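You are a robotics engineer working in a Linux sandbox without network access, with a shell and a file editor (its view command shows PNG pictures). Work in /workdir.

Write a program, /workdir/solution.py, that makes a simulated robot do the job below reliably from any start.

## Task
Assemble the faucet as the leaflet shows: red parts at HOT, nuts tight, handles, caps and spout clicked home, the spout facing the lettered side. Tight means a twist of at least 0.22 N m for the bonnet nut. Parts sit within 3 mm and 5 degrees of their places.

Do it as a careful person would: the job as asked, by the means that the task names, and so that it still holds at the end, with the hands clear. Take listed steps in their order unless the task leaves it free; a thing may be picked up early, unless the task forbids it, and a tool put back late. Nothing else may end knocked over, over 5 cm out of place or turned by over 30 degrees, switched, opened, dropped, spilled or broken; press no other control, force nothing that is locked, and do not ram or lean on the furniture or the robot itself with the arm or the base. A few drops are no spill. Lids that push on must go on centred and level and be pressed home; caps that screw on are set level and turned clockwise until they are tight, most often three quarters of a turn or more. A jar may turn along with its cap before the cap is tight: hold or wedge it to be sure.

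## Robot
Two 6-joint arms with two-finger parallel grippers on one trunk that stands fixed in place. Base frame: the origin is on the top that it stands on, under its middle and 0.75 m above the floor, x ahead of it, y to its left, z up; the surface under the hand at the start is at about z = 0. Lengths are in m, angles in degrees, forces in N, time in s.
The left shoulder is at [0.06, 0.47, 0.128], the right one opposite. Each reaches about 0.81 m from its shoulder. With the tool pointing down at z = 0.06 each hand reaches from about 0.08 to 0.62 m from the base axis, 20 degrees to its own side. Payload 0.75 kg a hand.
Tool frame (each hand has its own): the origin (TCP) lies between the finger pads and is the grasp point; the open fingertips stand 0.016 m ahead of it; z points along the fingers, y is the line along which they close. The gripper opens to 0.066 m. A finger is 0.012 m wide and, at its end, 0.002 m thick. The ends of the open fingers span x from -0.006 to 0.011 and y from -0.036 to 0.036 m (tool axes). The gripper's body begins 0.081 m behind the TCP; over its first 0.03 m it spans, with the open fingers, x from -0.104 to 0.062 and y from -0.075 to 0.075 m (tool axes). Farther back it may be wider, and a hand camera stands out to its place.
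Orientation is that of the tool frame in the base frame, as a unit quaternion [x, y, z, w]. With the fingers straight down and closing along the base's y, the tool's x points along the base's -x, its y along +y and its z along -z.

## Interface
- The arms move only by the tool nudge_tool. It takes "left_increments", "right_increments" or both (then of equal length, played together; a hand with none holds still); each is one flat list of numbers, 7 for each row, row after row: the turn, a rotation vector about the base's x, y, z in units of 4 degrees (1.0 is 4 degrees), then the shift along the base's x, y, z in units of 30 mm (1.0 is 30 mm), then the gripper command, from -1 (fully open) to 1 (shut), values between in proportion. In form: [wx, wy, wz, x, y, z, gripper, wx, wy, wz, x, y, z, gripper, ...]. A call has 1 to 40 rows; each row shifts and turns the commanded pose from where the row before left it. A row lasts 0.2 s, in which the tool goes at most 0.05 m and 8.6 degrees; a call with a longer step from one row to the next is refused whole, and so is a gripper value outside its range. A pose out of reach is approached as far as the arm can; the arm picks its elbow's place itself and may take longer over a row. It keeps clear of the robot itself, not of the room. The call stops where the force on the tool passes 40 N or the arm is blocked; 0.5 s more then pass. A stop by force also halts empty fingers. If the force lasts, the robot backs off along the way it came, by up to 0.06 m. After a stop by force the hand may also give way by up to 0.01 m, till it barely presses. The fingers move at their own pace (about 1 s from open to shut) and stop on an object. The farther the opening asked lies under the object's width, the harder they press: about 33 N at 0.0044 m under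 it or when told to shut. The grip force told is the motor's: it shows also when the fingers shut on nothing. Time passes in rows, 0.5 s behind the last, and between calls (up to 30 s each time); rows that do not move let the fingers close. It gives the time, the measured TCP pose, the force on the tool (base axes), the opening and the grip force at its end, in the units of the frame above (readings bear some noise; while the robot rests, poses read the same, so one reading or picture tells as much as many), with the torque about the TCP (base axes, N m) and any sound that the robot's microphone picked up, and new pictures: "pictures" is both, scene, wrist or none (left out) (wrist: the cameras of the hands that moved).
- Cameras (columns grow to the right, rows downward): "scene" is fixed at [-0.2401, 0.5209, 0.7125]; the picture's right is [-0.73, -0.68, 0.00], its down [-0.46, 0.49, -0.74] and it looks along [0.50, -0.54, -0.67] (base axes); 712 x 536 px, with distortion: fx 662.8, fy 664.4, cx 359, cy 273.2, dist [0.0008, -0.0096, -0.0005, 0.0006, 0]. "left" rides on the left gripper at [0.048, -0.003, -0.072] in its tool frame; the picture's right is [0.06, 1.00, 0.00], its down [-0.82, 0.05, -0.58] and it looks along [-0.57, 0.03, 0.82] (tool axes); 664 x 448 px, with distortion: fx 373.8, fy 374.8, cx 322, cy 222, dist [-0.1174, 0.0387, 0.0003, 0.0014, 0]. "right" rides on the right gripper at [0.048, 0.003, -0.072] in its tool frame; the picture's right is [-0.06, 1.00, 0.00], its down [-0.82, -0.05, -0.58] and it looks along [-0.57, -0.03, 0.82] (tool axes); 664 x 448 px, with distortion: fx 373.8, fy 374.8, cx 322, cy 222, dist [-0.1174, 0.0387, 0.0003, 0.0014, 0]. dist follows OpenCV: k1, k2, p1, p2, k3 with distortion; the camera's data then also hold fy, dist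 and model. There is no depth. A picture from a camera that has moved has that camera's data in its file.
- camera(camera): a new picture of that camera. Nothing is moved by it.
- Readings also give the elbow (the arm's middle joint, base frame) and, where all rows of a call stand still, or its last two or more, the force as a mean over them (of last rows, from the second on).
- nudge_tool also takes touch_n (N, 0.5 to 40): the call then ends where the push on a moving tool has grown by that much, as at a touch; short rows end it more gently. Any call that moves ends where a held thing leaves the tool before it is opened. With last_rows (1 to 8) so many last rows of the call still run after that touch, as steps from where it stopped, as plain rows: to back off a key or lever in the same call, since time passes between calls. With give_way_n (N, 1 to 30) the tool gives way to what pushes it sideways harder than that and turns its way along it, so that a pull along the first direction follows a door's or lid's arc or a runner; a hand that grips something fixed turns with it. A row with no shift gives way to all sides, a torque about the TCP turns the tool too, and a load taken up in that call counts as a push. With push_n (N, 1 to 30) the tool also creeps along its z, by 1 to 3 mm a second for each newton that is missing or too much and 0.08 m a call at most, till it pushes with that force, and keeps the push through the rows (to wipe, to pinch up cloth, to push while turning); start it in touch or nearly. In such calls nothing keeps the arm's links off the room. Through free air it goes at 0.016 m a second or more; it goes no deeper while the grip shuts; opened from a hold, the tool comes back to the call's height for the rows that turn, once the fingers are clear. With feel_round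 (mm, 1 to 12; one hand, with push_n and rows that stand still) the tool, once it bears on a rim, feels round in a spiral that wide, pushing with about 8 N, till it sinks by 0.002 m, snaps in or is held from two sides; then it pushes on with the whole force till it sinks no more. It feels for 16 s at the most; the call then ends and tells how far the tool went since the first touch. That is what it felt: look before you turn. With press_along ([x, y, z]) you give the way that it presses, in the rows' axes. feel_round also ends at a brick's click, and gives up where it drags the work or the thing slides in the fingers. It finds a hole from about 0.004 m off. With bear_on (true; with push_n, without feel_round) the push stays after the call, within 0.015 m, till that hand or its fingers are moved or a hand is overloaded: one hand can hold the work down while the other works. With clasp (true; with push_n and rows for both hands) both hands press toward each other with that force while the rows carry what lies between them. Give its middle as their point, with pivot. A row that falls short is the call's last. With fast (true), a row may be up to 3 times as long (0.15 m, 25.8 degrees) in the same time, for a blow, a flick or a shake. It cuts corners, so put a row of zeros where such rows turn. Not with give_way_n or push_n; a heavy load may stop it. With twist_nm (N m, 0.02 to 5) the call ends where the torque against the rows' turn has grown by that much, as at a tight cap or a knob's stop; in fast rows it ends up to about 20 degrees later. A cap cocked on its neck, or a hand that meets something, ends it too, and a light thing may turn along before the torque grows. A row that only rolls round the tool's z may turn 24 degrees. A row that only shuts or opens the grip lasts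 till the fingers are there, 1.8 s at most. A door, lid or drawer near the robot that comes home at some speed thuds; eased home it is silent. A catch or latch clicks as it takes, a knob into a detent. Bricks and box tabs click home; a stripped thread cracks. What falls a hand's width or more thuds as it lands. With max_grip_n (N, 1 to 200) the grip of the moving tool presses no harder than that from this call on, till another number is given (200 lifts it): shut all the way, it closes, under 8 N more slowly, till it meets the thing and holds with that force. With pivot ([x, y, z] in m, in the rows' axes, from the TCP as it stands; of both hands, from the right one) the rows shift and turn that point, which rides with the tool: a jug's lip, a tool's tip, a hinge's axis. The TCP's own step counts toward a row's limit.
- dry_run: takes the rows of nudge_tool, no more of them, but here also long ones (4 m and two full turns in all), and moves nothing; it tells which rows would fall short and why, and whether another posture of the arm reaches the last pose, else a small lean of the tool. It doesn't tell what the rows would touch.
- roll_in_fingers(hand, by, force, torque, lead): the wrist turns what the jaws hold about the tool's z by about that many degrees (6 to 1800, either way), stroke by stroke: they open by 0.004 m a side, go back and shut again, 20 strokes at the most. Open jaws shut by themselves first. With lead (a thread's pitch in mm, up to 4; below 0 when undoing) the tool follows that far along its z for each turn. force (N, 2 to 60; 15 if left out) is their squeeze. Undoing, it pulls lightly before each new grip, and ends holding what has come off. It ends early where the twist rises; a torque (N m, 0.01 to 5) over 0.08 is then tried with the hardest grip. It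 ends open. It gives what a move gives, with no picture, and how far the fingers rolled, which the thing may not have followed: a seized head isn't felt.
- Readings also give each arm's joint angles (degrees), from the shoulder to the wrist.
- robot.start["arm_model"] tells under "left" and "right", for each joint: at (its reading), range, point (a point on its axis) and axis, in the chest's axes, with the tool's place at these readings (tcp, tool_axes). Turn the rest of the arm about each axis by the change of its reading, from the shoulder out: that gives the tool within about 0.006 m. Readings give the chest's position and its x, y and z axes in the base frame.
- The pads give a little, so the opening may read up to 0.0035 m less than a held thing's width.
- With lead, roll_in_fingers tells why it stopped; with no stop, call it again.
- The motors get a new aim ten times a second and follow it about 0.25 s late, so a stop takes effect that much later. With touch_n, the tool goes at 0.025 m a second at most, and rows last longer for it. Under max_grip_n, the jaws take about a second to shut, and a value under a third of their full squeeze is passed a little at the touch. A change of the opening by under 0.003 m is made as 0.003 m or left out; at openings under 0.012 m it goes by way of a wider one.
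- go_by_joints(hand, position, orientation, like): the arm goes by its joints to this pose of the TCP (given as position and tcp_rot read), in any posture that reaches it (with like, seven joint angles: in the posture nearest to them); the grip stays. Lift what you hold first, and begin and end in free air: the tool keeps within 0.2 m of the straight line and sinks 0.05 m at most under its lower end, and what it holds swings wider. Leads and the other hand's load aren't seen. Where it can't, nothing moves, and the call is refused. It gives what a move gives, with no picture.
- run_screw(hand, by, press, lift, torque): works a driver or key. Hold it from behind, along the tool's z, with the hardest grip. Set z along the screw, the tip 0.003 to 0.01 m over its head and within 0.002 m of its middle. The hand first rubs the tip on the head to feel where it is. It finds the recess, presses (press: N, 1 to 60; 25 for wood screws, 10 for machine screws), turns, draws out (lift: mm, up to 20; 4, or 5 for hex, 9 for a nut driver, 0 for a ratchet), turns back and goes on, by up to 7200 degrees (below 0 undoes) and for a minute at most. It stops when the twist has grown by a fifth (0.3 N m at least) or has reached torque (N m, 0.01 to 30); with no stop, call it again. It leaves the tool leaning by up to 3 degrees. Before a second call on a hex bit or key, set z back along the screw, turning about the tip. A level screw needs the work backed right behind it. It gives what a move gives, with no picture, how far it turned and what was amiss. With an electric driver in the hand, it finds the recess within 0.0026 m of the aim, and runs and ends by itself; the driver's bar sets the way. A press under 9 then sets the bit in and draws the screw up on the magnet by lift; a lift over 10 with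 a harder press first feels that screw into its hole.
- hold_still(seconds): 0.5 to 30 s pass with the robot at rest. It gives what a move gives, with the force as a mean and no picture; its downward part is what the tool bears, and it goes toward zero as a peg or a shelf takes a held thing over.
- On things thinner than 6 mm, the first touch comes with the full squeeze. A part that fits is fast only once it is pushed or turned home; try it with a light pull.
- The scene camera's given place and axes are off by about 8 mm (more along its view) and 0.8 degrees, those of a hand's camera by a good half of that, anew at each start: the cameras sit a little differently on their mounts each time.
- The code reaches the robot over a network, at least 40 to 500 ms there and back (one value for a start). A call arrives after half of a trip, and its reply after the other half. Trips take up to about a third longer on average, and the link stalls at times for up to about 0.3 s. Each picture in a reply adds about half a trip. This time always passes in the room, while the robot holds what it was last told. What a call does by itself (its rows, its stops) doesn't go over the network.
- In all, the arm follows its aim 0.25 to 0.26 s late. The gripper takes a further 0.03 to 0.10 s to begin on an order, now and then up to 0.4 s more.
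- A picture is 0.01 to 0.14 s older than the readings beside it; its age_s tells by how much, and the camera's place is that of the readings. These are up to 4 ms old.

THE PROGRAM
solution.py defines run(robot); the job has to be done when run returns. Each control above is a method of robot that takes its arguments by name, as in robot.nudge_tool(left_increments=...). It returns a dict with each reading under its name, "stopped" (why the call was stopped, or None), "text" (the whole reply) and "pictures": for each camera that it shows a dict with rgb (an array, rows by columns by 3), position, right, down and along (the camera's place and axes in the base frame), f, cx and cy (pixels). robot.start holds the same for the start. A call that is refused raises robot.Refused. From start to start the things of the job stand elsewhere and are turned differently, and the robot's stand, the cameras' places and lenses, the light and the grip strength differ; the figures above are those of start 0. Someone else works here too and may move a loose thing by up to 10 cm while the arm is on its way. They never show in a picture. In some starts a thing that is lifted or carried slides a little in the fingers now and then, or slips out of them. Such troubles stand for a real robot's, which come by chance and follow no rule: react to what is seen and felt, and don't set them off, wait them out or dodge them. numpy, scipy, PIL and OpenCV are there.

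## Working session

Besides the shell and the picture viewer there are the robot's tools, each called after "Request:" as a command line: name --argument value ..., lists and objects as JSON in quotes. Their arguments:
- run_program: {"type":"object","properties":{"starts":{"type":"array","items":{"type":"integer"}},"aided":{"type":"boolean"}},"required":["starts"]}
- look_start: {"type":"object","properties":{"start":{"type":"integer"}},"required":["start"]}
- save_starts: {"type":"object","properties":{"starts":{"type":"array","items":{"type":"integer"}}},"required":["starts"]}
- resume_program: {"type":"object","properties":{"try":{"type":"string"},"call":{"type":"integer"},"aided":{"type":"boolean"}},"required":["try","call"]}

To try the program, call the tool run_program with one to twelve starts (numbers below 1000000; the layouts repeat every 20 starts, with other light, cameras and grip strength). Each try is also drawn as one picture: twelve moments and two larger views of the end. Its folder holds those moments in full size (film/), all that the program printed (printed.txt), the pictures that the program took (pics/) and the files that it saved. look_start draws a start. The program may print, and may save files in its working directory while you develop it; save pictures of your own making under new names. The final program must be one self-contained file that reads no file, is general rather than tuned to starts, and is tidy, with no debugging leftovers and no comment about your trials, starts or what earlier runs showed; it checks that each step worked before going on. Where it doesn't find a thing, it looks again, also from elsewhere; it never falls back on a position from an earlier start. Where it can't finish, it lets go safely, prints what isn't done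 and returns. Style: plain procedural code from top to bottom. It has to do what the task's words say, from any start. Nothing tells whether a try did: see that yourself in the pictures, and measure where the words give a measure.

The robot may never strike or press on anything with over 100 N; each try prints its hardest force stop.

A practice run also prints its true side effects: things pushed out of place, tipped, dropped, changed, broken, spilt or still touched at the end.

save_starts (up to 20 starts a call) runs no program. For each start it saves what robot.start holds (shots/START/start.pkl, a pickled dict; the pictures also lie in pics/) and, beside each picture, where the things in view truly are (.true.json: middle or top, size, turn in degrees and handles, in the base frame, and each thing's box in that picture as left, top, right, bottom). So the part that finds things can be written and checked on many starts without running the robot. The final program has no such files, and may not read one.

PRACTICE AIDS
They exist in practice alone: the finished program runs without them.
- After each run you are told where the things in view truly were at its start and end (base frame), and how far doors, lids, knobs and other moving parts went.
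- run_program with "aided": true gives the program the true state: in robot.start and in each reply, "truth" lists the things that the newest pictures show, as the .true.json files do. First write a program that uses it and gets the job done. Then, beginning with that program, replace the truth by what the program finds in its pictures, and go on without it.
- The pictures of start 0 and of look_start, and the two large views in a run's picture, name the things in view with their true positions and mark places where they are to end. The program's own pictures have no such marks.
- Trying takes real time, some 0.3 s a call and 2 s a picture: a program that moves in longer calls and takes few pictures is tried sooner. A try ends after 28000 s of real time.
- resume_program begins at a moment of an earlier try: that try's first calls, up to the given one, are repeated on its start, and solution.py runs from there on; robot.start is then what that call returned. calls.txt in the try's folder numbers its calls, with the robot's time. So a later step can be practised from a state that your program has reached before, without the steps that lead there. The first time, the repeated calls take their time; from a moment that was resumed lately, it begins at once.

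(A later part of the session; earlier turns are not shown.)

```bash
cd /workdir && cat src/60_find.py src/65_plan.py
```

```text
# ---------------------------------------------------------------- finding things on the table

BOARD = np.array([0.13, 0.12, 0.004])  # half sizes of a parts board
HOLDER = np.array([0.0895, 0.072, 0.0])  # where the spout stands on the trim board
MIDDLE = {"valve": 18, "nut": 8, "bell": 17, "sleeve": 12, "handle": 13, "cap": 6, "spout": 26}  # mm up each part's axis
USUAL = {"valve": 0.57, "nut": 0.68, "bell": 0.42, "sleeve": 0.45, "handle": 0.38, "cap": 0.72, "spout": 0.35}  # score of a true fit
SURE = {"valve": 0.35, "nut": 0.4, "bell": 0.35, "sleeve": 0.35, "handle": 0.3, "cap": 0.4, "spout": 0.3}  # least share of edges from near by
KIT = ([(kind, colour) for kind in ("valve", "cap") for colour in ("red", "blue")]
       + 2 * [("nut", None), ("bell", None), ("handle", None)] + [("sleeve", None), ("spout", None)])
COMPASS = [(np.cos(a), np.sin(a)) for a in np.arange(16) * np.pi / 8]
LEAFLET = (0.21, 0.277, 17.0)  # half width, length up its face, lean


def square_grid(reach, step):
    ticks = np.arange(-reach, reach + step / 2, step)
    return np.array([[x, y, 0.0] for x in ticks for y in ticks])


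def scan(views, outline, poses, offsets, gap):
    """Slide an outline, in each of its poses, over the views; gives (score, pose) pairs, the best first."""
    results = []
    for T in poses:
        total, count, size = np.zeros(len(offsets)), np.zeros(len(offsets)), 1
        for view in views:
            edges = carried(T, outline(apply(inverse(T), view.camera[:3, 3])))
            pixels, step = project(view, edges[:, None, :3] + offsets), gap * edge_pixels(view, edges)[1][:, None]
            across, along = (sample(view.lab, pixels + d) - sample(view.lab, pixels - d) for d in (step, step[..., ::-1] * [-1, 1]))
            colour, seen, size = edges[:, None, 9:], in_sight(view, pixels), len(edges)
            strength = np.where(colour.any(2), (across * colour).sum(2), np.linalg.norm(across, axis=2))
            total += (np.clip((strength - np.linalg.norm(along, axis=2)) / 8, 0, 1) * seen).sum(0)
            count += seen.sum(0)
        score = total / (count + 0.3 * size)
        results.append((score.max(), shifted(T, offsets[score.argmax()])))
    return sorted(results, key=lambda result: -result[0])


def find_outline(views, edges, guess, reach):
    """The pose of a large thing that stands within reach of the guess, and how well it fits."""
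    for turn, reach, step, gap in ((24, reach, 0.008, 5), (4, 0.012, 0.002, 2)):
        poses = [guess @ pose([0, 0, 0], spin(UP, yaw)) for yaw in np.linspace(-turn, turn, 13)]
        score, guess = scan(views, lambda eye: edges, poses, square_grid(reach, step), gap)[0]
    return score, guess


def find_scenery(views):
    """Place the two boards, the spout's holder and the leaflet."""
    x, y, z = BOARD
    corners = np.array([[x, y, 2 * z], [-x, y, 2 * z], [-x, -y, 2 * z], [x, -y, 2 * z]])
    rim = np.concatenate([line_edge(a, b, 12, unit((a + b) * [1, 1, 0]), (0, 0, 0.7))
                          for a, b in zip(corners, np.roll(corners, -1, 0))])
    boards = [find_outline([view for view in views if view.hand == hand], rim,
                           S.body @ pose([0.02, 0.3 * SIDE[hand], 0]), 0.1) for hand in HANDS]
    half, length, lean = LEAFLET
    face = pose([0, 0, 0], spin([0, 1, 0], lean))
    rim = [line_edge((0, -half, 0), (0, half, 0), 24, (0, 0, -1), (-0.4, 0, 0.6))]
    rim += [line_edge((0, side * half, 0), (0, side * half, 0.15), 12, (0, side, 0), (-0.4, 0, 0.6)) for side in (1, -1)]
    leaflet = find_outline(views, carried(face, np.concatenate(rim)), S.body @ pose([0.2, 0.02, 0]), 0.14)
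    S.boards = np.array([solid(T @ pose(z * UP), BOARD) for _, T in boards])
    S.holder = boards[1][1] @ pose(HOLDER)
    S.scenery = [solid(S.holder @ pose(0.015 * UP), [0.023, 0.023, 0.015]),
                 solid(leaflet[1] @ face @ pose([0.145, 0, length / 2]), [0.15, half + 0.003, length / 2 + 0.02])]
    return min(score for score, _ in boards + [leaflet])


def oddness(view):
    """How far each pixel stands out from its surroundings: as red, as blue, and in any way."""
    packed = np.clip(view.lab * [2, 1, 1] + [0, 128, 128], 0, 255).astype(np.uint8)
    around = (cv2.medianBlur(packed, 81) - np.float32([0, 128, 128])) / np.float32([2, 1, 1])
    a, b = view.lab[..., 1], view.lab[..., 2]
    maps = np.dstack([(a - 0.5 * np.abs(b) - 10) / 12, (-b - 6) / 10, (np.linalg.norm(view.lab - around, axis=2) - 6) / 14])
    return cv2.GaussianBlur(np.clip(maps, 0, 1).astype(np.float32), (0, 0), 2.0)


def sight_gap(view, point, solids):
    """How near the line of sight to a point comes to the solids."""
    return gaps(solids, np.c_[np.linspace(point, view.camera[:3, 3], 40)[3:], np.zeros(37)]).min()


def open_views(views, point, solids):
    """The views in which a point shows with nothing large in front of it, the nearest first."""
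    views = [view for view in views
             if in_sight(view, project(view, point + square_grid(0.008, 0.016))).all() and sight_gap(view, point, solids) > 0]
    views.sort(key=lambda view: np.linalg.norm(view.camera[:3, 3] - point))
    return [view for view in views if view.hand == views[0].hand][:4]


def table_points():
    """A grid of points at which a part's middle may be, on the table or on the body."""
    x, y = np.mgrid[0.02:0.66:0.004, -0.68:0.68:0.004]
    across, along, _ = np.abs(apply(inverse(S.body), np.dstack([x, y, 0 * x]))).transpose(2, 0, 1)
    return np.dstack([x, y, 0.018 + ((across < BLOCK[0]) & (along < BLOCK[1])) * np.where(across < 0.03, PLATE, BLOCK[2])])


def peaks(level, points, blur):
    """The points of the grid at which a level has its peaks, the highest first."""
    level = cv2.GaussianBlur(level, (0, 0), blur)
    tops = (level == cv2.dilate(level, np.ones((11, 11)))) & (level > 0.12)
    return list(points[tops][np.argsort(-level[tops])][:30])


def odd_places(views):
    """Places that stand out in the views, each with its colour and the views that show it, the strongest first."""
    points, solids = table_points(), obstacles(without=[part for part in S.parts if part.boss is None])
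    total, count = np.zeros(points.shape), np.zeros(points.shape[:2])
    for view in views:
        pixels = project(view, points)
        distance = np.linalg.norm(points - view.camera[:3, 3], axis=2)
        ahead = (points - view.camera[:3, 3]) @ view.camera[:3, 2] > 0.6 * distance
        weight = in_sight(view, pixels) * ahead * (0.35 / np.maximum(distance, 0.3)) ** 4
        view.odd = oddness(view)
        total += sample(view.odd, pixels) * weight[..., None]
        count += weight
    free = gaps(solids, np.c_[points.reshape(-1, 3), np.zeros(count.size)]).reshape(count.shape) > 0.004
    free &= np.hypot(points[..., 0] - S.arm["left"].points[1, 0], np.abs(points[..., 1]) - S.arm["left"].points[1, 1]) < 0.68
    places = [(colour, point, open_views(views, point, solids))
              for k, (colour, blur) in enumerate((("red", 1.2), ("blue", 1.2), (None, 3.0)))
              for point in peaks(total[..., k] / (count + 0.2) * free, points, blur)]
    return [place for place in places if place[2]]


def changed_places():
    """Places at which the fixed camera sees a change since the present step began, the plainest first."""
    view, points = scene_view(), table_points()
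    change = np.clip((np.linalg.norm(view.lab - S.before.lab, axis=2) - 5) / 12, 0, 1)
    pixels, arms = project(view, points), np.array(arm_solids("left") + arm_solids("right"))
    shot("change", SimpleNamespace(lab=np.dstack([change * 70 + 0.3 * view.lab[..., 0], view.lab[..., 1:]])))  #dev
    return [point for point in peaks(sample(change, pixels) * in_sight(view, pixels), points, 1.5) if sight_gap(view, point, arms) > 0.02]


def hull_points(kind, T):
    return np.concatenate([apply(T @ piece.pose, [[r * c, r * s, z] for r, z in piece.rz for c, s in COMPASS])
                           for piece in S.shapes[kind]])


def lowest(kind, T):
    return hull_points(kind, T)[:, 2].min()


def board_gap(points):
    """Level distance of points from the nearest board, below zero over one."""
    return gaps(S.boards * ([1] * 14 + [99, 1]), np.c_[points, np.zeros(len(points))])


def grounded(part):
    """The part's pose, with a small gap to the table or a board put down to the camera."""
    points = hull_points(part.kind, part.pose)
    gap = (points[:, 2] - 2 * BOARD[2] * (board_gap(points) < -0.002)).min()
    return shifted(part.pose, -gap * UP) if gap < 0.009 else part.pose


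def attitudes(kind, upright):
    """The ways in which a part may rest: upright, or else leaning, lying and upside down."""
    if kind == "spout":
        return [spin(UP, yaw) @ spin([1, 0, 0], roll) for yaw in range(0, 360, 10) for roll in (88, -88) if not upright]
    rolls = [spin(UP, yaw) for yaw in (range(0, 90, 15 if upright else 30) if kind == "handle" else [0])]
    tilts = [(0, 1)] if upright else [(20, 8), (40, 12), (90, 18), (160, 8), (180, 1)]
    return [spin(UP, yaw) @ spin([0, 1, 0], tilt) @ roll
            for tilt, count in tilts for yaw in np.arange(count) * 360 / count for roll in rolls]


def middle(part):
    return apply(part.pose, MIDDLE[part.kind] * MM * UP)


def overlap(view, part):
    """How much the part's place stands out and how plain its surroundings are, from 0 to 1."""
    edges = part_edges(part.kind, part.colour, apply(inverse(part.pose), view.camera[:3, 3]))
    if part.colour:
        edges = edges[(edges[:, 9:] == TINT[part.colour]).all(1)]
    hull = [cv2.convexHull(np.clip(project(view, apply(part.pose, edges[:, :3])), -2000, 2000).astype(np.int32))]
    inside = cv2.fillPoly(np.zeros_like(view.covered), hull, 1)
    around = cv2.polylines(inside.copy(), hull, True, 1, 30) - inside
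    odd, free = view.odd[..., ("red", "blue", None).index(part.colour)], view.covered == 0
    inner, outer = ((odd * mask)[free].sum() / (mask[free].sum() + 1.0) for mask in (inside, around))
    return np.sqrt(inner) * (1 - outer)


def resting(kind, point, upright):
    """Poses in which a part rests on the table with its middle over the point."""
    poses = [pose(point - R[:, 2] * MIDDLE[kind] * MM, R) for R in attitudes(kind, upright)]
    return [shifted(T, (point[2] - 0.014 - lowest(kind, T)) * UP) for T in poses]


def best_fit(kind, colour, poses, views, reaches):
    """The best of the fits from these poses; standing level and the right way up count as more likely."""
    fits = []
    for T in poses:
        part = new_part(kind, T, colour)
        part.share = fit_part(part, views, reaches, [0.01, 0.01, 0.004, 0.25, 0.25, 0.25])
        fits.append(part)
        axis = part.pose[:3, 2]
        if abs(axis[2]) > 0.75 and kind != "spout":
            centre, R = middle(part), swing(axis, np.sign(axis[2]) * UP) @ part.pose[:3, :3]
            level = new_part(kind, pose(centre - R[:, 2] * MIDDLE[kind] * MM, R), colour)
            level.share = fit_part(level, views, reaches[-3:], [0.01, 0.01, 0.004, 1e-3, 1e-3, 0.25])
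            level.evidence += (0.35 if kind == "cap" and axis[2] < 0 else 0.12) * abs(level.evidence)
            fits.append(level)
    return max(fits, key=lambda part: part.evidence * (0.7 if part.pose[2, 2] < -0.5 and kind == "sleeve" else 1))


def leading(ranked, count):
    """Of the ranked poses, the best few of each sort: upright, lying and upside down."""
    return [T for sort in (1, 0, -1) for T in [T for _, T in ranked if round(T[2, 2]) == sort][:count]]


def try_part(kind, colour, poses, views, reach):
    """The best fit of this kind of part within reach of any of the poses, with its score."""
    ranked = scan(views, lambda eye: part_edges(kind, colour, eye)[::2], poses, square_grid(reach, 0.003), 2)
    starts = leading(ranked, 4 if kind == "spout" else 2) + [T for _, T in ranked if abs(T[2, 2]) > 0.99][:2 * (len(poses) > 12)]
    part = best_fit(kind, colour, starts, views, (6, 4, 3, 3, 2))
    part.score = part.share * min(part.tried / 70, 1) * np.mean([overlap(view, part) for view in views]) / USUAL[kind]
    part.score *= 0.7 ** sum(other.kind == kind and np.linalg.norm(middle(other) - middle(part)) < 0.02
                             and angle(other.pose[:3, 2], part.pose[:3, 2]) < 35 for other in S.phantoms)
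    return part


def likelihood(part):
    """A fit's score, lowered where a part would seldom be found that way."""
    astray = board_gap([middle(part)])[0] > 0.03
    return part.score * (0.85 if astray else 1) * (0.85 if part.pose[2, 2] < 0.9 else 1)


def taken(point):
    """Whether a known part is at this point."""
    return any(gaps(np.array(part_solids(part)), np.array([[*point, 0.0]]))[0] < 0.006 for part in S.parts)


def missing():
    """Kind and colour of each part whose place is not known."""
    kit = list(KIT)
    for part in S.parts:
        kit.remove((part.kind, part.colour))
    return kit


def fits_at(places, ways):
    """Fits of the missing parts to the places, upright or not as the ways say, the likeliest first."""
    fits = []
    for colour, point, seen in [place for place in places if not taken(place[1])]:
        for kind, own in sorted(set(missing()), key=str):
            poses = [T for upright in ways if own == colour for T in resting(kind, point, upright)]
            if poses:
                fits.append(try_part(kind, colour, poses, seen, 0.027 if kind in ("bell", "spout") else 0.015))
    return sorted(fits, key=likelihood, reverse=True)


def standing_spout(views):
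    """The fit of the spout in its holder, if it is missing and these views show that place."""
    views = [view for view in views if view.hand == "right" and in_sight(view, project(view, S.holder[:3, 3] + 0.04 * UP))]
    poses = [S.holder @ pose(0.009 * UP, spin(UP, yaw) @ spin([0, 1, 0], 2)) for yaw in range(0, 360, 6)]
    return [try_part("spout", None, poses, views[-8:], 0.003)] if views and ("spout", None) in missing() else []


def adopt(fits, least):
    """Add the fits that score well enough to the known parts."""
    for part in sorted(fits, key=likelihood, reverse=True):
        if part.score > least and (part.kind, part.colour) in missing() and not taken(middle(part)):
            S.parts.append(part)


def find_parts(views):
    """Find the parts as they are laid out: first the coloured ones, then those that stand, then the rest."""
    places, fits = odd_places(views), standing_spout(views)
    for colours, ways, least in ((("red", "blue"), (True, False), 0.6), ((None,), (True,), 0.65), ((None,), (False,), 0.55)):
        fits += fits_at([place for place in places if place[0] in colours and not taken(place[1])][:20], ways)
        adopt(fits, least)


# ---------------------------------------------------------------- planning how to take a part and where to put it

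PINCH = np.array([2.0, 0.0, 11.0]) * MM  # the point between the fingertips that meets the part's axis
HOLD = {"valve": (29.5, 13.4), "nut": (8.0, 37.4), "bell": (13.0, 47.0), "sleeve": (12.0, 40.4),
        "handle": (20.0, 20.4), "cap": (7.0, 20.5), "spout": (125.0, 16.0)}  # mm up the axis where it is held, its width there
SEAT = {"valve": 56.0, "nut": 65.0, "bell": 56.5, "sleeve": 56.5, "handle": 96.0, "cap": 118.5, "spout": 60.0}  # mm, of the foot
LEAN = {"valve": 30, "nut": 20, "bell": 30, "sleeve": 30, "handle": 20, "cap": 25, "spout": 56}  # of the tool at mounting
TIPPED = {"valve": 10, "nut": 15, "bell": 10, "sleeve": 10, "handle": 5, "cap": 15, "spout": 0}  # degrees from which it still settles
REGRASP = 7.0  # the cost of putting a part down and taking it again


def turns(kind):
    """The turns about its axis that leave a part looking the same."""
    step = {"handle": 90, "spout": 360}.get(kind, 15)
    return np.array([pose([0, 0, 0], spin(UP, yaw)) for yaw in range(0, 360, step)])


def grasps(kind):
    """Tool poses in the part's frame; the grasps of one row hold it in the same way."""
    height = HOLD[kind][0]
    pitches = np.arange(-180, 180, 5)
    rises = 2 * (kind == "cap") * np.cos(np.radians(pitches)) + 2 * (kind == "valve") * np.abs(np.sin(np.radians(pitches)))
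    holds = [(height + rise, 45 * (kind == "handle"), pitch) for rise, pitch in zip(rises, pitches)]
    if kind == "spout":
        holds = [(z, 0, pitch) for z in (height, 117) for pitch in range(-20, 21, 5)]
        holds += [(z, yaw, pitch) for z in (65, 85, 105) for yaw in range(0, 360, 15) for pitch in range(-90, 91, 10)]
    tools = np.array([pose(z * MM * UP, facing(yaw, pitch)) @ pose(-PINCH) for z, yaw, pitch in holds])
    if kind == "spout":  # its collar has to show in the hand's camera
        collars = np.array([apply(inverse(T @ S.arm["right"].mount), 0.03 * UP) for T in tools])
        tools = tools[np.abs(collars[:, 1]) < 0.56 * collars[:, 2]]
    return turns(kind)[None] @ tools[:, None]


def standoff(kind):
    """How far the hand keeps off before a grasp, and lifts after it."""
    return 0.033 if kind == "spout" else 0.05


def opening_for(kind):
    return min(OPEN, (HOLD[kind][1] + 20) * MM)


def strain(hand, poses):
    """How awkward each tool pose is for the arm; infinite where it cannot take it."""
    q, possible, elbow, wrist = postures(hand, poses)
    shoulder = S.arm[hand].points[1]
    tilt = np.degrees(np.arccos(np.clip(-poses[:, 2, 2], -1, 1)))
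    cost = (np.maximum(np.linalg.norm(wrist - shoulder, axis=1) - 0.47, 0) / 0.04) ** 2 + (tilt / 25) ** 2
    cost += (q[:, 3] / 1.2) ** 2 + (np.maximum(0.7 - q[:, 4], 0) / 0.2) ** 2 + (q[:, 5] / 2.4) ** 4
    cost += np.maximum(2 - np.minimum(q - LIMITS[:, 0], LIMITS[:, 1] - q).min(1) / 0.04, 0) ** 2
    return np.where(possible & (tilt < 57) & (SIDE[hand] * (elbow[:, 1] - shoulder[1]) < ELBOW_OUT), cost, np.inf), elbow, wrist


def grasp_costs(hand, part, T, tools):
    """The cost of each tool pose for taking or leaving the part when it is at T, with the ways there and away."""
    flat = tools.reshape(-1, 4, 4)
    stops = [flat, flat @ pose(-standoff(part.kind) * UP), pose(standoff(part.kind) * UP) @ flat]
    cost = np.mean([strain(hand, poses)[0] for poses in stops], 0)
    for other, failed in S.spoilt:
        apart = (flat - failed)[:, :3] / [0.4, 0.4, 0.4, 0.03]
        cost += 4 * (other == hand) * np.exp(-(apart ** 2).sum((1, 2)))
    live = np.isfinite(cost)
    solids = obstacles(without=[part])
    if part.kind == "spout":
        line = apply(T, spout_line())
        solids = np.r_[solids, [rod(a, b, 9 * MM) for a, b in zip(line[2:], line[3:])], part_solids(new_part("spout", T))[:1]]
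    solids = solids[[gaps(one[None], np.array([[*T[:3, 3], 0.0]]))[0] < 0.3 for one in solids]]
    own = hand_balls(opening_for(part.kind))
    own[-len(PALM_BALLS):, 3] += 0.005
    for poses in stops * bool(live.any()):
        elbow, wrist = strain(hand, poses[live])[1:]
        centres = np.concatenate([own[:, :3] @ poses[live, :3, :3].transpose(0, 2, 1) + poses[live, None, :3, 3],
                                  (0.7 * wrist + 0.3 * elbow)[:, None]], 1)
        balls = np.c_[centres.reshape(-1, 3), np.tile([*own[:, 3], 0.05], len(centres))]
        room = gaps(solids, balls).reshape(len(centres), -1).min(1)
        floor = np.minimum(gaps(S.boards, balls), balls[:, 2] - balls[:, 3]).reshape(len(centres), -1).min(1)
        cost[live] += (np.maximum(0.012 - room, 0) / 0.006) ** 2 + (np.maximum(0.003 - floor, 0) / 0.002) ** 2
        cost[live] += np.where((room < 0.002) | (floor < -0.001), np.inf, 0)
    return cost.reshape(tools.shape[:-2])


def seat_pose(kind, boss):
    """Where a part belongs; the spout's arc points to the lettered side."""
    return S.body @ pose(BOSS[boss] * [1, 1, 0] + SEAT[kind] * MM * UP, spin(UP, 180))


def spots(part, count):
    """Level, free places that both arms reach, the best first and well apart."""
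    x, y = np.mgrid[0.12:0.48:0.012, -0.36:0.36:0.012]
    points = np.c_[x.ravel(), y.ravel(), np.zeros(x.size)]
    foot = STACKS[part.kind][0][0] * MM + 0.008
    room = gaps(obstacles(without=[part]), np.c_[points + 0.02 * UP, np.full(x.size, foot)])
    edge = board_gap(points)
    points[:, 2] = 2 * BOARD[2] * (edge < 0)
    leans = np.array([pose(0.04 * UP, facing(yaw, pitch)) for yaw in range(-90, 91, 45) for pitch in (-25, -12, 0, 12, 25)])
    tools = (np.array([pose(point) for point in points])[:, None] @ leans).reshape(-1, 4, 4)
    costs = [np.minimum(strain(hand, tools)[0].reshape(len(points), -1).min(1), 15) for hand in HANDS]
    cost = sum(costs) + (np.maximum(0.05 - room, 0) / 0.02) ** 2
    chosen = []
    for k in np.argsort(cost):
        if room[k] > 0.006 and abs(edge[k]) > foot and all(np.linalg.norm(points[k] - other) > 0.033 for other in chosen):
            chosen.append(points[k])
    return chosen[:count]


def roomy_spots(part, count):
    """Level places with room all round, where the part can lie and be taken from any side."""
    x, y = np.mgrid[0.15:0.45:0.02, -0.5:0.5:0.02]
    points = np.c_[x.ravel(), y.ravel(), np.zeros(x.size)]
    room = gaps(obstacles(without=[part]), np.c_[points + 0.02 * UP, np.zeros(x.size)])
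    edge = board_gap(points)
    points[:, 2] = 2 * BOARD[2] * (edge < 0)
    span = np.hypot(points[:, 0] - 0.06, np.abs(points[:, 1]) - 0.47)
    cost = np.abs(span - 0.38) - 2 * np.minimum(room, 0.1) + 0.3 * np.linalg.norm(points - middle(part), axis=1)
    chosen = []
    for k in np.argsort(cost):
        if room[k] > 0.04 and abs(edge[k]) > 0.035 and all(np.linalg.norm(points[k] - other) > 0.06 for other in chosen):
            chosen.append(points[k])
    return chosen[:count]


def lying(part):
    """Poses in which the part could be laid on its side."""
    poses = []
    for point in roomy_spots(part, 3):
        for yaw in range(0, 360, 45):
            R = spin(UP, yaw) @ spin([1, 0, 0], 90)
            T = pose(point - R[:, 2] * MIDDLE[part.kind] * MM, R)
            poses.append(shifted(T, (point[2] - lowest(part.kind, T)) * UP))
    return poses


def rests(part):
    """Poses in which the part could be put down on the way; the spout stands only in its boss."""
    toppled = part.pose[2, 2] < 0.7
    if part.kind == "spout":
        poses = [seat_pose("spout", "middle") @ pose([0, 0, 0], spin(UP, yaw)) for yaw in range(0, 360, 20)]
    else:
        poses = [pose(point, spin(UP, yaw)) for point in spots(part, 12) + roomy_spots(part, 3 * toppled)
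                 for yaw in ((0, 30, 60) if part.kind == "handle" else (0,))]
    if part.pose[2, 2] < -0.7:
        poses += [pose(point + STACKS[part.kind][-1][2] * MM * UP, facing(0)) for point in roomy_spots(part, 3)]
    return poses + (lying(part) if toppled else [])


def tippings(kind):
    """The tilts at which a part may be let go on the table, each with its cost."""
    return [(tilt, (tilt / 7) ** 2) for tilt in range(-TIPPED[kind], TIPPED[kind] + 1, 5)]


def plan(part, boss):
    """The next move for a part: the hand, its grasp in the part's frame and where to put it (None: on the boss).

    With no boss named, the part is only to be put where it has room."""
    tools = grasps(part.kind)
    upright = -tools[:, 0, 2, 2] > np.cos(np.radians(LEAN[part.kind] + 0.1))

    def costs(T):
        return np.array([grasp_costs(hand, part, T, T @ tools) for hand in HANDS])

    first = costs(grounded(part))
    if boss is None:
        last, stops = np.full(first.shape[:2], np.inf), [pose(point) for point in roomy_spots(part, 6)] + lying(part)
    else:
        last = np.where(upright, 2 * costs(seat_pose(part.kind, boss)).min(2), np.inf)
        stops = [] if (first.min(2) + last).min() < last.min() + REGRASP or np.isinf(first.min()) else rests(part)
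    taking = np.array([costs(T).min(2) for T in stops] + [last])
    leaving = np.min([np.roll(taking, tilt // 5, 2) + cost for tilt, cost in tippings(part.kind)], 0)
    leaving[-1], ahead = last, np.r_[np.full(len(stops), np.inf), 0.0]
    for _ in range(3):
        ahead[:-1] = REGRASP + ((taking[:-1, None] + leaving[None]).min((2, 3)) + ahead).min(1)
    if boss is None:
        ahead[:-1] = [REGRASP * (T[2, 2] < 0.7) for T in stops]
    total = first.min(2) + leaving + ahead[:, None, None]
    stop, k, row = np.unravel_index(total.argmin(), total.shape)
    if not np.isfinite(total.min()):
        return None
    return SimpleNamespace(part=part, hand=HANDS[k], grasp=tools[row, first[k, row].argmin()], stop=(stops + [None])[stop], cost=total.min())
```

```bash
cd /workdir && cat src/70_grasp.py src/75_mount.py
```

```text
# ---------------------------------------------------------------- taking parts and putting them down

def backed(T, distance):
    """Tool pose T drawn back along the fingers."""
    return T @ pose(-distance * UP)


def tool_yaw(T):
    return heading(np.cross(T[:3, 1], UP))


def other_hand(hand):
    return HANDS[1 - HANDS.index(hand)]


def name_of(part):
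    return " ".join(filter(None, (part.colour, part.kind)))


def forget(part, doubted=False):
    """Strike a part from the known ones, so that it is looked for again; a doubted pose counts for less from then on."""
    S.parts = [other for other in S.parts if other is not part]
    S.phantoms += [part] * doubted
    S.last_seen = middle(part)


def alike(kind, T, model):
    """Of the poses in which the part looks as it does at T, the one turned most like the model."""
    if kind in ("handle", "spout"):
        return max(T @ turns(kind), key=lambda other: other[:3, 0] @ model[:3, 0])
    return pose(T[:3, 3], swing(model[:3, 2], T[:3, 2]) @ model[:3, :3])


def refit(part, views):
    """Correct a loose part's pose from fresh views, or strike it from the known ones if it is not there."""
    poses = [part.pose]
    if part.kind == "spout" or abs(part.pose[2, 2]) < 0.7:
        poses += [pose(middle(part), spin(UP, yaw)) @ pose(-middle(part)) @ part.pose for yaw in (-12, -8, -4, 4, 8, 12)]
    if part.kind != "spout" and (part.strayed or part.kind == "cap"):
        point = middle(part) * [1, 1, 0] + (lowest(part.kind, part.pose) + 0.014) * UP
        poses += resting(part.kind, point, True) + resting(part.kind, point, False)[0 if part.strayed else -1:]
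    ranked = scan(views, lambda eye: part_edges(part.kind, part.colour, eye), poses, square_grid(0.012, 0.002), 4)
    found = best_fit(part.kind, part.colour, leading(ranked, 3), views, (14, 9, 6, 4, 3, 3))
    say("refit", name_of(part), round(found.share, 2), dpose(part.pose, found.pose), "tilt", round(angle(found.pose[:3, 2], UP)), pose_truth(found))  #dev
    for view in views: shot("refit", view, [outline(view, part.kind, part.colour, found.pose)])  #dev
    if found.share < SURE[part.kind]:
        forget(part, doubted=True)
        raise Trouble("the %s is not where it was" % name_of(part))
    part.pose = alike(part.kind, found.pose, part.pose)


def spans(hand, kind):
    """Whether the shut fingers stand as far apart as this kind of part is wide; a valve has two widths."""
    return -5 < S.arm[hand].width / MM - HOLD[kind][1] < (8 if kind == "valve" else 5)


def see_held(hand, view):
    """Measure how the held part sits in the fingers; it may have slid down the pads or swung between them."""
    arm = S.arm[hand]
    kind, colour = arm.held.kind, arm.held.colour
    plumb = pose(PINCH, swing(UP, -view.tool[2, :3] * [1, 0, 1]))
    inner, before = SimpleNamespace(**vars(view)), inverse(plumb) @ arm.first_grip
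    inner.camera, hinge = inverse(plumb) @ camera_mount(hand), inverse(before)[:3, 3]
    firm = new_part(kind, before, colour)
    firm.share = fit_part(firm, [inner], (12, 8, 5, 3, 3), [2 * MM, 0.3 * MM, 0.7 * MM, 0.02, 0.03, 0.05], hinge)
    firm.evidence += 0.2 * abs(firm.evidence) + 6
    poses = [pose([0, 0, slide * MM], spin([0, 1, 0], tilt)) @ before
             for slide in (-3, 0, 3, 6, 9) for tilt in (-36, -24, -12, -6, 0, 6, 12, 24, 36)]
    fits = [firm]
    for _, T in scan([inner], lambda eye: part_edges(kind, colour, eye), poses, np.outer(np.arange(-2, 3), [1.2 * MM, 0, 0]), 4)[:4]:
        fit = new_part(kind, T, colour)
        fit.share = fit_part(fit, [inner], (12, 8, 5, 3, 3), [1.2 * MM, 0.3 * MM, 3 * MM, 0.02, 0.15, 0.1], hinge)
        fit.evidence -= np.abs(difference(before @ pose(hinge), fit.pose @ pose(hinge))) @ [1 / MM, 0, 1 / MM, 0, 11, 0]
        fits.append(fit)
    best = max(fits, key=lambda fit: fit.evidence)
    say("held", round(best.share, 2), "firm" if best is firm else "LOOSE", dpose(before @ pose(hinge), best.pose @ pose(hinge)), [round(f.evidence) for f in fits], ft(hand), held_truth(hand, plumb @ best.pose))  #dev
    shot("held", view, [outline(view, kind, colour, view.tool @ plumb @ best.pose)])  #dev
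    if not spans(hand, kind) or best.share < 0.6 * SURE[kind]:
        raise Trouble("the %s does not sit right in the fingers" % name_of(arm.held))
    arm.grip = plumb @ best.pose
    if best is not firm:
        arm.first_grip = arm.grip


def approach(part, move, leeway):
    """Bring the open hand before the part and see it from there; whether the planned grasp still suits."""
    hand, T = move.hand, grounded(part) @ move.grasp
    S.attempt = [(hand, T)]
    park(other_hand(hand))
    S.arm[hand].opening = opening_for(part.kind)
    views = [look_at(hand, apply(T, PINCH), tool_yaw(T), 0.2 + 0.08 * (part.kind == "spout"), turns=(70, -70, 45, -45, 100, -100))]
    travel(hand, backed(T, standoff(part.kind)))
    views = [view for view in views if view is not None] + [look(hand)]
    refit(part, views)
    fit_part(part, views[-1:], (5, 3, 3), [3 * MM, 3 * MM, 1 * MM, 1e-3, 1e-3, 0.03 if part.kind == "handle" else 1e-3])
    change = difference(T, part.pose @ move.grasp)
    return np.linalg.norm(change[:3]) < 0.01 * leeway and np.linalg.norm(change[3:]) < np.radians(8) * leeway


def close_on(part, move):
    """Bring the fingers round the part and shut them on it."""
    hand, T = move.hand, part.pose @ move.grasp
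    glide(hand, backed(T, 0.025))
    settle(hand, backed(T, 0.025), 1.5 * MM, 4 * MM)
    glide(hand, backed(T, 0.002), 0.008)
    settle(hand, T, 1 * MM, 1 * MM, tries=6)
    say("at grasp", err(hand, T), ft(hand))  #dev
    if np.linalg.norm(tool_pose(hand)[:3, 3] - T[:3, 3]) > 0.004:
        raise Trouble("the fingers do not get round the %s" % name_of(part))
    set_fingers(hand, 0)
    say("shut", err(hand, T), ft(hand))  #dev
    if not spans(hand, part.kind):
        set_fingers(hand, opening_for(part.kind))
        forget(part, doubted=True)
        raise Trouble("the fingers missed the %s" % name_of(part))


def take(part, move):
    """Take hold of the part, lift it and see how it sits."""
    hand, arm = move.hand, S.arm[move.hand]
    close_on(part, move)
    grip = inverse(tool_pose(hand)) @ part.pose
    R = swing(grip[:3, 2], grip[:3, 2] * [1, 0, 1]) @ grip[:3, :3]
    centre = apply(move.grasp, PINCH)
    arm.grip = arm.first_grip = pose(apply(grip, centre) * [1, 0, 1] - R @ centre, R)
    arm.held, part.hand, part.boss = part, hand, None
    glide(hand, shifted(part.pose @ move.grasp, standoff(part.kind) * UP))
    see_held(hand, look(hand))


def draw_back(hand):
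    """Draw the hand a little way off: an empty one along its fingers, a laden one upward."""
    T = tool_pose(hand)
    goals = [backed(T, 0.045), shifted(T, 0.045 * UP), backed(T, 0.025), shifted(T, 0.025 * UP)]
    for goal in goals if S.arm[hand].held is None else goals[1::2]:
        if posture(hand, goal) is not None:
            glide(hand, goal)
            return


def let_go(hand):
    """Open the fingers where they are and draw them back."""
    arm = S.arm[hand]
    part, arm.held = arm.held, None
    part.pose = tool_pose(hand) @ arm.grip
    relax(hand, [0.0 if part.clicked else 0.6])
    set_fingers(hand, max(opening_for(part.kind), min(OPEN, arm.width + 0.012)))
    part.hand = None
    draw_back(hand)


def best_turn(hand, places, tilts=((0, 0.0),)):
    """Of these places, the poses that look like them and their tilts, the one in which the arm best leaves its part."""
    arm = S.arm[hand]
    rocks = np.array([pose(PINCH, spin([0, 1, 0], tilt)) @ pose(-PINCH) for tilt, _ in tilts])
    tools = np.array([(T @ turns(arm.held.kind) @ inverse(arm.grip))[:, None] @ rocks for T in places])
    costs = np.array([grasp_costs(hand, arm.held, T, poses) for T, poses in zip(places, tools)]) + [cost for _, cost in tilts]
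    if not np.isfinite(costs.min()):
        raise Trouble("the %s arm cannot place the %s as it holds it" % (hand, name_of(arm.held)))
    S.attempt = [(hand, tools[np.unravel_index(costs.argmin(), costs.shape)])]
    return S.attempt[0][1] @ arm.grip


def set_down(hand, place, margin):
    """Lower the held part onto the table from this far above its place, and let go."""
    arm = S.arm[hand]
    T = place @ inverse(arm.grip)
    travel(hand, shifted(T, standoff(arm.held.kind) * UP))
    glide(hand, shifted(T, margin * UP))
    settle(hand, shifted(T, margin * UP), 2 * MM, 3 * MM)
    glide(hand, shifted(T, -0.01 * UP), 0.003, contact=True, touch_n=4)
    say("down", err(hand, T), ft(hand))  #dev
    let_go(hand)


def put_down(hand, place):
    """Carry the held part to a place on the table and set it down there."""
    arm = S.arm[hand]
    part, tilts = arm.held, tippings(arm.held.kind)
    travel(hand, shifted(best_turn(hand, [place], tilts) @ inverse(arm.grip), standoff(part.kind) * UP))
    see_held(hand, look(hand))
    set_down(hand, best_turn(hand, [place], tilts), 0.011)
    part.pose = place


# ---------------------------------------------------------------- mounting parts on the body

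WAY_IN = {"valve": (20, 20, 13), "nut": (40, 6.6, 3), "bell": (53.5, 4.5, 2.4), "sleeve": (23.5, 23.5, 17), "handle": (14, 14, 8),
          "cap": (3.5, 3.5, 2.8), "spout": (20, 20, 12)}  # mm over its place: clear of all, at the narrow entry, surely inside
OVERSHOOT = {"valve": 0.7, "nut": 0.4, "bell": 1.0, "sleeve": 1.3, "handle": -0.2, "cap": 0.6, "spout": 0.0}  # mm a held part lies beyond its outline's fit
PECKS = ([(0, 0), (-1.5, 0), (1.5, 0), (0, 1.5), (0, -1.5)], [(0, 0), (3, 0), (-3, 0), (0, 0), (1.5, 1.5), (-1.5, -1.5)],
         [(1.5, -1.5), (-1.5, 1.5), (0, 3), (0, -3), (0, 0)])  # mm ahead and aside at which the entry is felt for
CLICKS = {"handle": 27, "cap": 24, "spout": 30}  # the hardest push, in N, on the parts that click home
TIP = np.array([2.3, 0.0, 16.3]) * MM  # the end of the shut fingers


def hide_held(view):
    """A copy of the view in which what the hand holds counts as covered."""
    arm = S.arm[view.hand]
    view = SimpleNamespace(**vars(view))
    if arm.held is not None:
        eye = apply(inverse(view.tool @ arm.grip), view.camera[:3, 3])
        pixels = project(view, apply(view.tool @ arm.grip, part_edges(arm.held.kind, arm.held.colour, eye)[:, :3]))
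        hull = [cv2.convexHull(np.clip(pixels, -2000, 2000).astype(np.int32))]
        view.covered = cv2.polylines(cv2.fillPoly(view.covered.copy(), hull, 255), hull, True, 255, 9)
    return view


def see_body(view):
    """Correct the body's place, which a push or a person may have changed; whether the view shows it."""
    view = hide_held(view)
    guesses = [S.body] + [guess for guess in [label_guess(view)] if guess is not None]
    fits = [fit_body(view, guess, reaches, (0.01, 0.01, 1e-4, 1e-3, 1e-3, 0.05))
            for guess in guesses for reaches in ((4, 3, 3), (20, 14, 9, 5, 3, 3))]
    match, share, body = max(fits, key=lambda fit: fit[1] * fit[0].tried)
    marks = match_edges(view, carried(body, landmarks(apply(inverse(body), view.camera[:3, 3]))), 3)
    met = (np.abs(misfit(view, marks, marks.points, 1.0)[0]) < 1.5).sum()
    say("body", round(share, 2), match.tried, "marks", met, marks.tried, dpose(S.body, body))  #dev
    if share < 0.35 or met < max(15, 0.45 * marks.tried):
        shot("nobody", view, [body_outline(view)])  #dev
        return False
    for part in S.parts:
        if part.boss is not None:
            part.pose = body @ inverse(S.body) @ part.pose
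    S.body = body
    return True


def find_body(hand):
    """Look for the body from higher up."""
    for x, y in ((0, 0.05), (0, -0.03), (0.07, 0.12), (-0.07, 0.12)):
        view = look_at(hand, apply(S.body, [x, y * SIDE[hand], 0.04]), 0, 0.3)
        if view is not None and see_body(view):
            return
    raise Trouble("the faucet body is not to be seen")


def peephole(hand, T, target):
    """T moved level, if there is room, so that the camera sees the target past the held part."""
    ray, way = T[:3, :3] @ spin([0, -1, 0], 8.5)[:, 2], target - (T @ camera_mount(hand))[:3, 3]
    aside = shifted(T, way - ray * way[2] / ray[2])
    near = np.linalg.norm(aside[:3, 3] - T[:3, 3]) < 0.07
    return aside if near and free_posture(hand, aside, obstacles(hand), 0.003) is not None else T


def hover(hand, place):
    """Hold the part centred over a place, given in the body's frame; gives the tool pose that seats it there."""
    arm = S.arm[hand]
    clear = WAY_IN[arm.held.kind][0] * MM * UP
    for _ in range(4):
        aimed = best_turn(hand, [S.body @ place]) @ inverse(arm.grip)
        place = inverse(S.body) @ aimed @ arm.grip
        travel(hand, peephole(hand, shifted(aimed, clear + 0.018 * UP), (S.body @ place)[:3, 3] + clear))
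        view = look(hand)
        see_held(hand, view)
        if not see_body(view):
            find_body(hand)
            travel(hand, shifted(S.body @ place @ inverse(arm.grip), clear + 0.018 * UP))
        shot("hover", view, [body_outline(view), held_outline(view, hand)])  #dev
        T = S.body @ place @ inverse(arm.grip)
        if np.linalg.norm(difference(aimed, T) / [0.008, 0.008, 0.008, 0.1, 0.1, 0.1]) < 1:
            glide(hand, shifted(T, clear + 0.018 * UP), 0.01)
            settle(hand, shifted(T, clear + 0.008 * UP), 1 * MM, 3 * MM, arm.grip[:3, 3])
            return T
    raise Trouble("the %s cannot be brought over its place" % name_of(arm.held))


def run_up(hand, T, point, entry):
    """The pose from which the shoulder alone swings this point of the tool through its entry, and the tool square at T."""
    arm = S.arm[hand]
    _, joints, axes = forward(hand, arm.q + arm.error[:6])
    lever = np.cross(axes[1], apply(T, point) - joints[1])[2]
    at, over = (pose(joints[1], spin(axes[1], np.degrees(rise / lever))) @ pose(-joints[1]) @ T for rise in (entry, entry + 0.005))
    return shifted(over, (apply(T, point) - apply(at, point)) * [1, 1, 0])


def sink(hand, T, point, inside, hardest):
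    """Lower this point of the tool to where T puts it by strides of the shoulder, pressing only below the height `inside`.

    Gives the height left, infinite if the point slid off sideways, and whether it clicked."""
    arm, lead = S.arm[hand], press_lead(hand)
    sag, drag = leads(hand, arm.q)
    rest, push, touched = arm.q + sag, 0.0, None
    miss = apply(tool_pose(hand), point) - apply(T, point)
    for stride in range(1, 40):
        command = rest + push * lead
        command[1] = rest[1] + drag[1] + 3 * stride * lead[1]
        reply = send(hand, [command])
        before, miss = miss, apply(tool_pose(hand), point) - apply(T, point)
        held_up = felt(hand) > 4 and before[2] - miss[2] < 0.0012
        say("   sink", round(push), (miss * 1e3).round(1), err(hand, T)[3:], ft(hand))  #dev
        if reply.get("heard") == "snap":
            return miss[2], True
        if miss[2] < inside and felt(hand) > 4:
            push, touched = felt(hand) + 3 * held_up, miss if touched is None else touched
        if touched is not None and np.hypot(*(miss - touched)[:2]) > 0.0035:
            return np.inf, False
        if reply["stopped"] or miss[2] < -0.004 or (held_up and felt(hand) > (hardest if miss[2] < inside else 4.5)):
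            break
    return miss[2], False


def seat(hand, place, hardest):
    """Feel the held part onto a place on the body, press it with up to this force and let go."""
    arm = S.arm[hand]
    part, place, highest = arm.held, inverse(S.body) @ place, 0.0
    clear, entry, inside = np.array(WAY_IN[part.kind]) * MM
    for pecks in PECKS:
        T, foot = hover(hand, place), arm.grip[:3, 3]
        for ahead, aside in pecks:
            aim = shifted(T, spin(UP, tool_yaw(T)) @ [ahead - OVERSHOOT[part.kind], aside, 0] * MM)
            height = (apply(tool_pose(hand), foot) - apply(T, foot))[2]
            low = np.clip(highest - entry + inside - 0.001, inside, inside + 0.002)
            if height > entry + 0.016:
                settle(hand, shifted(aim, height * UP), 0.7 * MM, 3 * MM, foot)
                if not creep(hand, run_up(hand, aim, foot, entry), foot):
                    say("CREEP MET", (ahead, aside), err(hand, T), ft(hand))  #dev
                    glide(hand, shifted(tool_pose(hand), 0.006 * UP))
                    continue
            settle(hand, run_up(hand, aim, foot, entry), 0.5 * MM, 1.5 * MM, foot)
            height, part.clicked = sink(hand, aim, foot, low + 0.001 * (part.kind in CLICKS), hardest)
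            if part.clicked or height < low:
                let_go(hand)
                return
            say("STUCK", (ahead, aside), round(height * 1e3, 1))  #dev
            relax(hand)
            if height == np.inf:
                break
            highest = max(highest, height)
            glide(hand, shifted(tool_pose(hand), 0.004 * UP))
        glide(hand, shifted(T, (clear + 0.012) * UP), 0.008)
    raise Trouble("the %s does not go onto its place" % name_of(part))


def side_views(target, distance):
    """Pictures of a place on the body from two sides, by the hand that is there if it can."""
    near = min(HANDS, key=lambda hand: np.linalg.norm(tool_pose(hand)[:3, 3] - target))
    stands = [(hand, heading(target - S.arm[hand].points[1])) for hand in (near, other_hand(near))]
    for hand, yaw in [(near, tool_yaw(tool_pose(near)))] + stands:
        park(other_hand(hand))
        views = [view for view in (look_at(hand, target, yaw + turn, distance, 10) for turn in (-35, 35)) if view is not None]
        if any(see_body(view) for view in views[::-1]):
            return views
    find_body(hand)
    raise Trouble("the faucet cannot be seen from near by")


def measure(part):
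    """Look at a mounted part from two sides; gives its height over its seat, its lean and its turn."""
    home = seat_pose(part.kind, part.boss)
    target = apply(home, (STACKS[part.kind][-1][2] - 5 if part.kind != "spout" else 110) * MM * UP)
    views = side_views(target, 0.25 if part.kind == "spout" else 0.17)
    home, fits = seat_pose(part.kind, part.boss), []
    for height in (0, 3, 6, 10, 15, 20):
        fits.append(new_part(part.kind, pose(home[:3, 3] + height * MM * UP, spin(UP, heading(part.pose[:3, 0]))), part.colour))
        fits[-1].share = fit_part(fits[-1], views, (8, 5, 3, 3), [1.5 * MM, 1.5 * MM, 4 * MM, 0.04, 0.04, 0.15])
    found = max(fits, key=lambda fit: fit.evidence)
    say("measure", name_of(part), round(found.share, 2), dpose(home, alike(part.kind, found.pose, home)), [round(f.evidence) for f in fits], seat_truth(part))  #dev
    for view in views: shot("measure", view, [outline(view, part.kind, part.colour, found.pose)])  #dev
    if found.share < 0.55 * SURE[part.kind] and not part.clicked:
        forget(part)
        raise Trouble("the %s is not on its place" % name_of(part))
    part.pose = alike(part.kind, found.pose, home)
    return part.pose[2, 3] - home[2, 3], angle(part.pose[:3, 2], UP), wrapped(heading(part.pose[:3, 0]) - heading(home[:3, 0]))


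def come_over(part, height, point, pitches, opening):
    """Bring a hand just over a mounted part; gives it and the pose that puts this point of the tool on the axis at this height."""
    for _ in range(3):
        home = seat_pose(part.kind, part.boss)
        tools = np.array([home @ pose(height * MM * UP, facing(yaw, pitch)) @ pose(-point)
                          for yaw in range(0, 360, 15) for pitch in pitches])
        costs = np.array([grasp_costs(hand, part, home, tools) + postures(hand, tools)[0][:, 5] ** 2 for hand in HANDS])
        if not np.isfinite(costs.min()):
            break
        k, turn = np.unravel_index(costs.argmin(), costs.shape)
        hand, grasp = HANDS[k], inverse(S.body) @ tools[turn]
        S.attempt = [(hand, tools[turn])]
        park(other_hand(hand))
        S.arm[hand].opening = opening
        travel(hand, shifted(tools[turn], 0.03 * UP))
        if see_body(look(hand)):
            return hand, S.body @ grasp
        find_body(hand)
    raise Trouble("no hand gets over the %s" % name_of(part))


def roll(part, height, sense):
    """Roll the nut up to a turn and a half; gives how far, and whether it ended at the torque that counts as tight."""
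    hand, T = come_over(part, height + 11, PINCH * [0, 0, 1], [0], 0.056)
    rolled = 0.0
    for _ in range(3):
        glide(hand, backed(T, 0.002), 0.008)
        settle(hand, T, 0.7 * MM, 1.5 * MM)
        reply = S.robot.roll_in_fingers(hand=hand, by=180 * sense, force=20, torque=0.3 if sense > 0 else 0.5, lead=1.5 * sense)
        take_readings(reply)
        S.arm[hand].lead = leads(hand, S.arm[hand].q)[0]
        say("rolled", reply["fingers rolled"], reply["strokes"], err(hand, T), ft(hand))  #dev
        rolled += abs(reply["fingers rolled"])
        set_fingers(hand, 0.056)
        if reply["stopped"]:
            break
    glide(hand, backed(T, 0.03))
    return rolled, "rose to the torque" in (reply["stopped"] or "")


def tighten(part):
    """Roll the nut down until the twist has twice in a row risen to the torque asked for."""
    rolled, stops = 0.0, 0
    for _ in range(9):
        turned_by, tight = roll(part, max(4.0 - rolled / 240, 0), 1)
        rolled, stops = rolled + turned_by, (stops + 1 if turned_by < 45 else 1) * tight
        if stops == 2:
            return
    raise Trouble("the nut does not come tight")


def press(part):
    """Push a handle or a cap home with the shut fingertips."""
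    hand, T = come_over(part, STACKS[part.kind][-1][2], TIP, range(-20, 21, 5), 0.0)
    glide(hand, shifted(T, 0.014 * UP))
    settle(hand, run_up(hand, T, TIP, 0.005), 0.7 * MM, 2 * MM, TIP)
    part.clicked = sink(hand, T, TIP, 0.008, 30)[1]
    relax(hand)
    glide(hand, shifted(T, 0.04 * UP))
    set_fingers(hand, OPEN)


def swivel(part):
    """Turn the spout in its boss towards the lettered side, as far as one grasp allows, and press it home."""
    tools = grasps("spout")[:, 0]
    turn = wrapped(heading(S.body[:3, 0]) + 180 - heading(part.pose[:3, 0]))
    yaws = np.linspace(0, turn, int(abs(turn) / 15) + 2)
    stages = [part.pose @ pose([0, 0, 0], spin(UP, yaw)) for yaw in yaws]
    costs = np.maximum.accumulate([[grasp_costs(hand, part, T, T @ tools) for hand in HANDS] for T in stages])
    costs = (costs + (np.abs(turn - yaws) / 5 + REGRASP * (yaws != turn))[:, None, None])[1:]
    if not np.isfinite(costs.min()):
        raise Trouble("no hand can turn the spout")
    stage, k, row = np.unravel_index(costs.argmin(), costs.shape)
    move = SimpleNamespace(hand=HANDS[k], grasp=tools[row])
    say("SWIVEL", move.hand, round(costs.min(), 1), round(turn), round(yaws[stage + 1]), apply(move.grasp, PINCH).round(3), round(angle(move.grasp[:3, 2], -UP)))  #dev
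    approach(part, move, 1.0)
    hand, arm = move.hand, S.arm[move.hand]
    close_on(part, move)
    try:
        T, axis = tool_pose(hand), part.pose[:3, 3]
        turn = wrapped(heading(S.body[:3, 0]) + 180 - heading(part.pose[:3, 0]) - turn) + yaws[stage + 1]
        for yaw in np.linspace(0, turn, int(abs(turn) / 12) + 2)[1:]:
            goal = pose(axis, spin(UP, yaw)) @ pose(-axis) @ T
            glide(hand, goal, turn=3.0)
            say("   turned", round(yaw), err(hand, goal), ft(hand))  #dev
        settle(hand, goal, 2.5 * MM, 4 * MM, tries=3)
        say("   settled", err(hand, goal), ft(hand))  #dev
        foot = apply(inverse(T), axis)
        part.pose = tool_pose(hand) @ inverse(T) @ part.pose
        if not part.clicked:
            part.clicked = sink(hand, shifted(tool_pose(hand), -0.006 * UP), foot, 0.012, CLICKS["spout"])[1]
    finally:
        relax(hand, [0.0])
        set_fingers(hand, opening_for("spout"))
    draw_back(hand)
```

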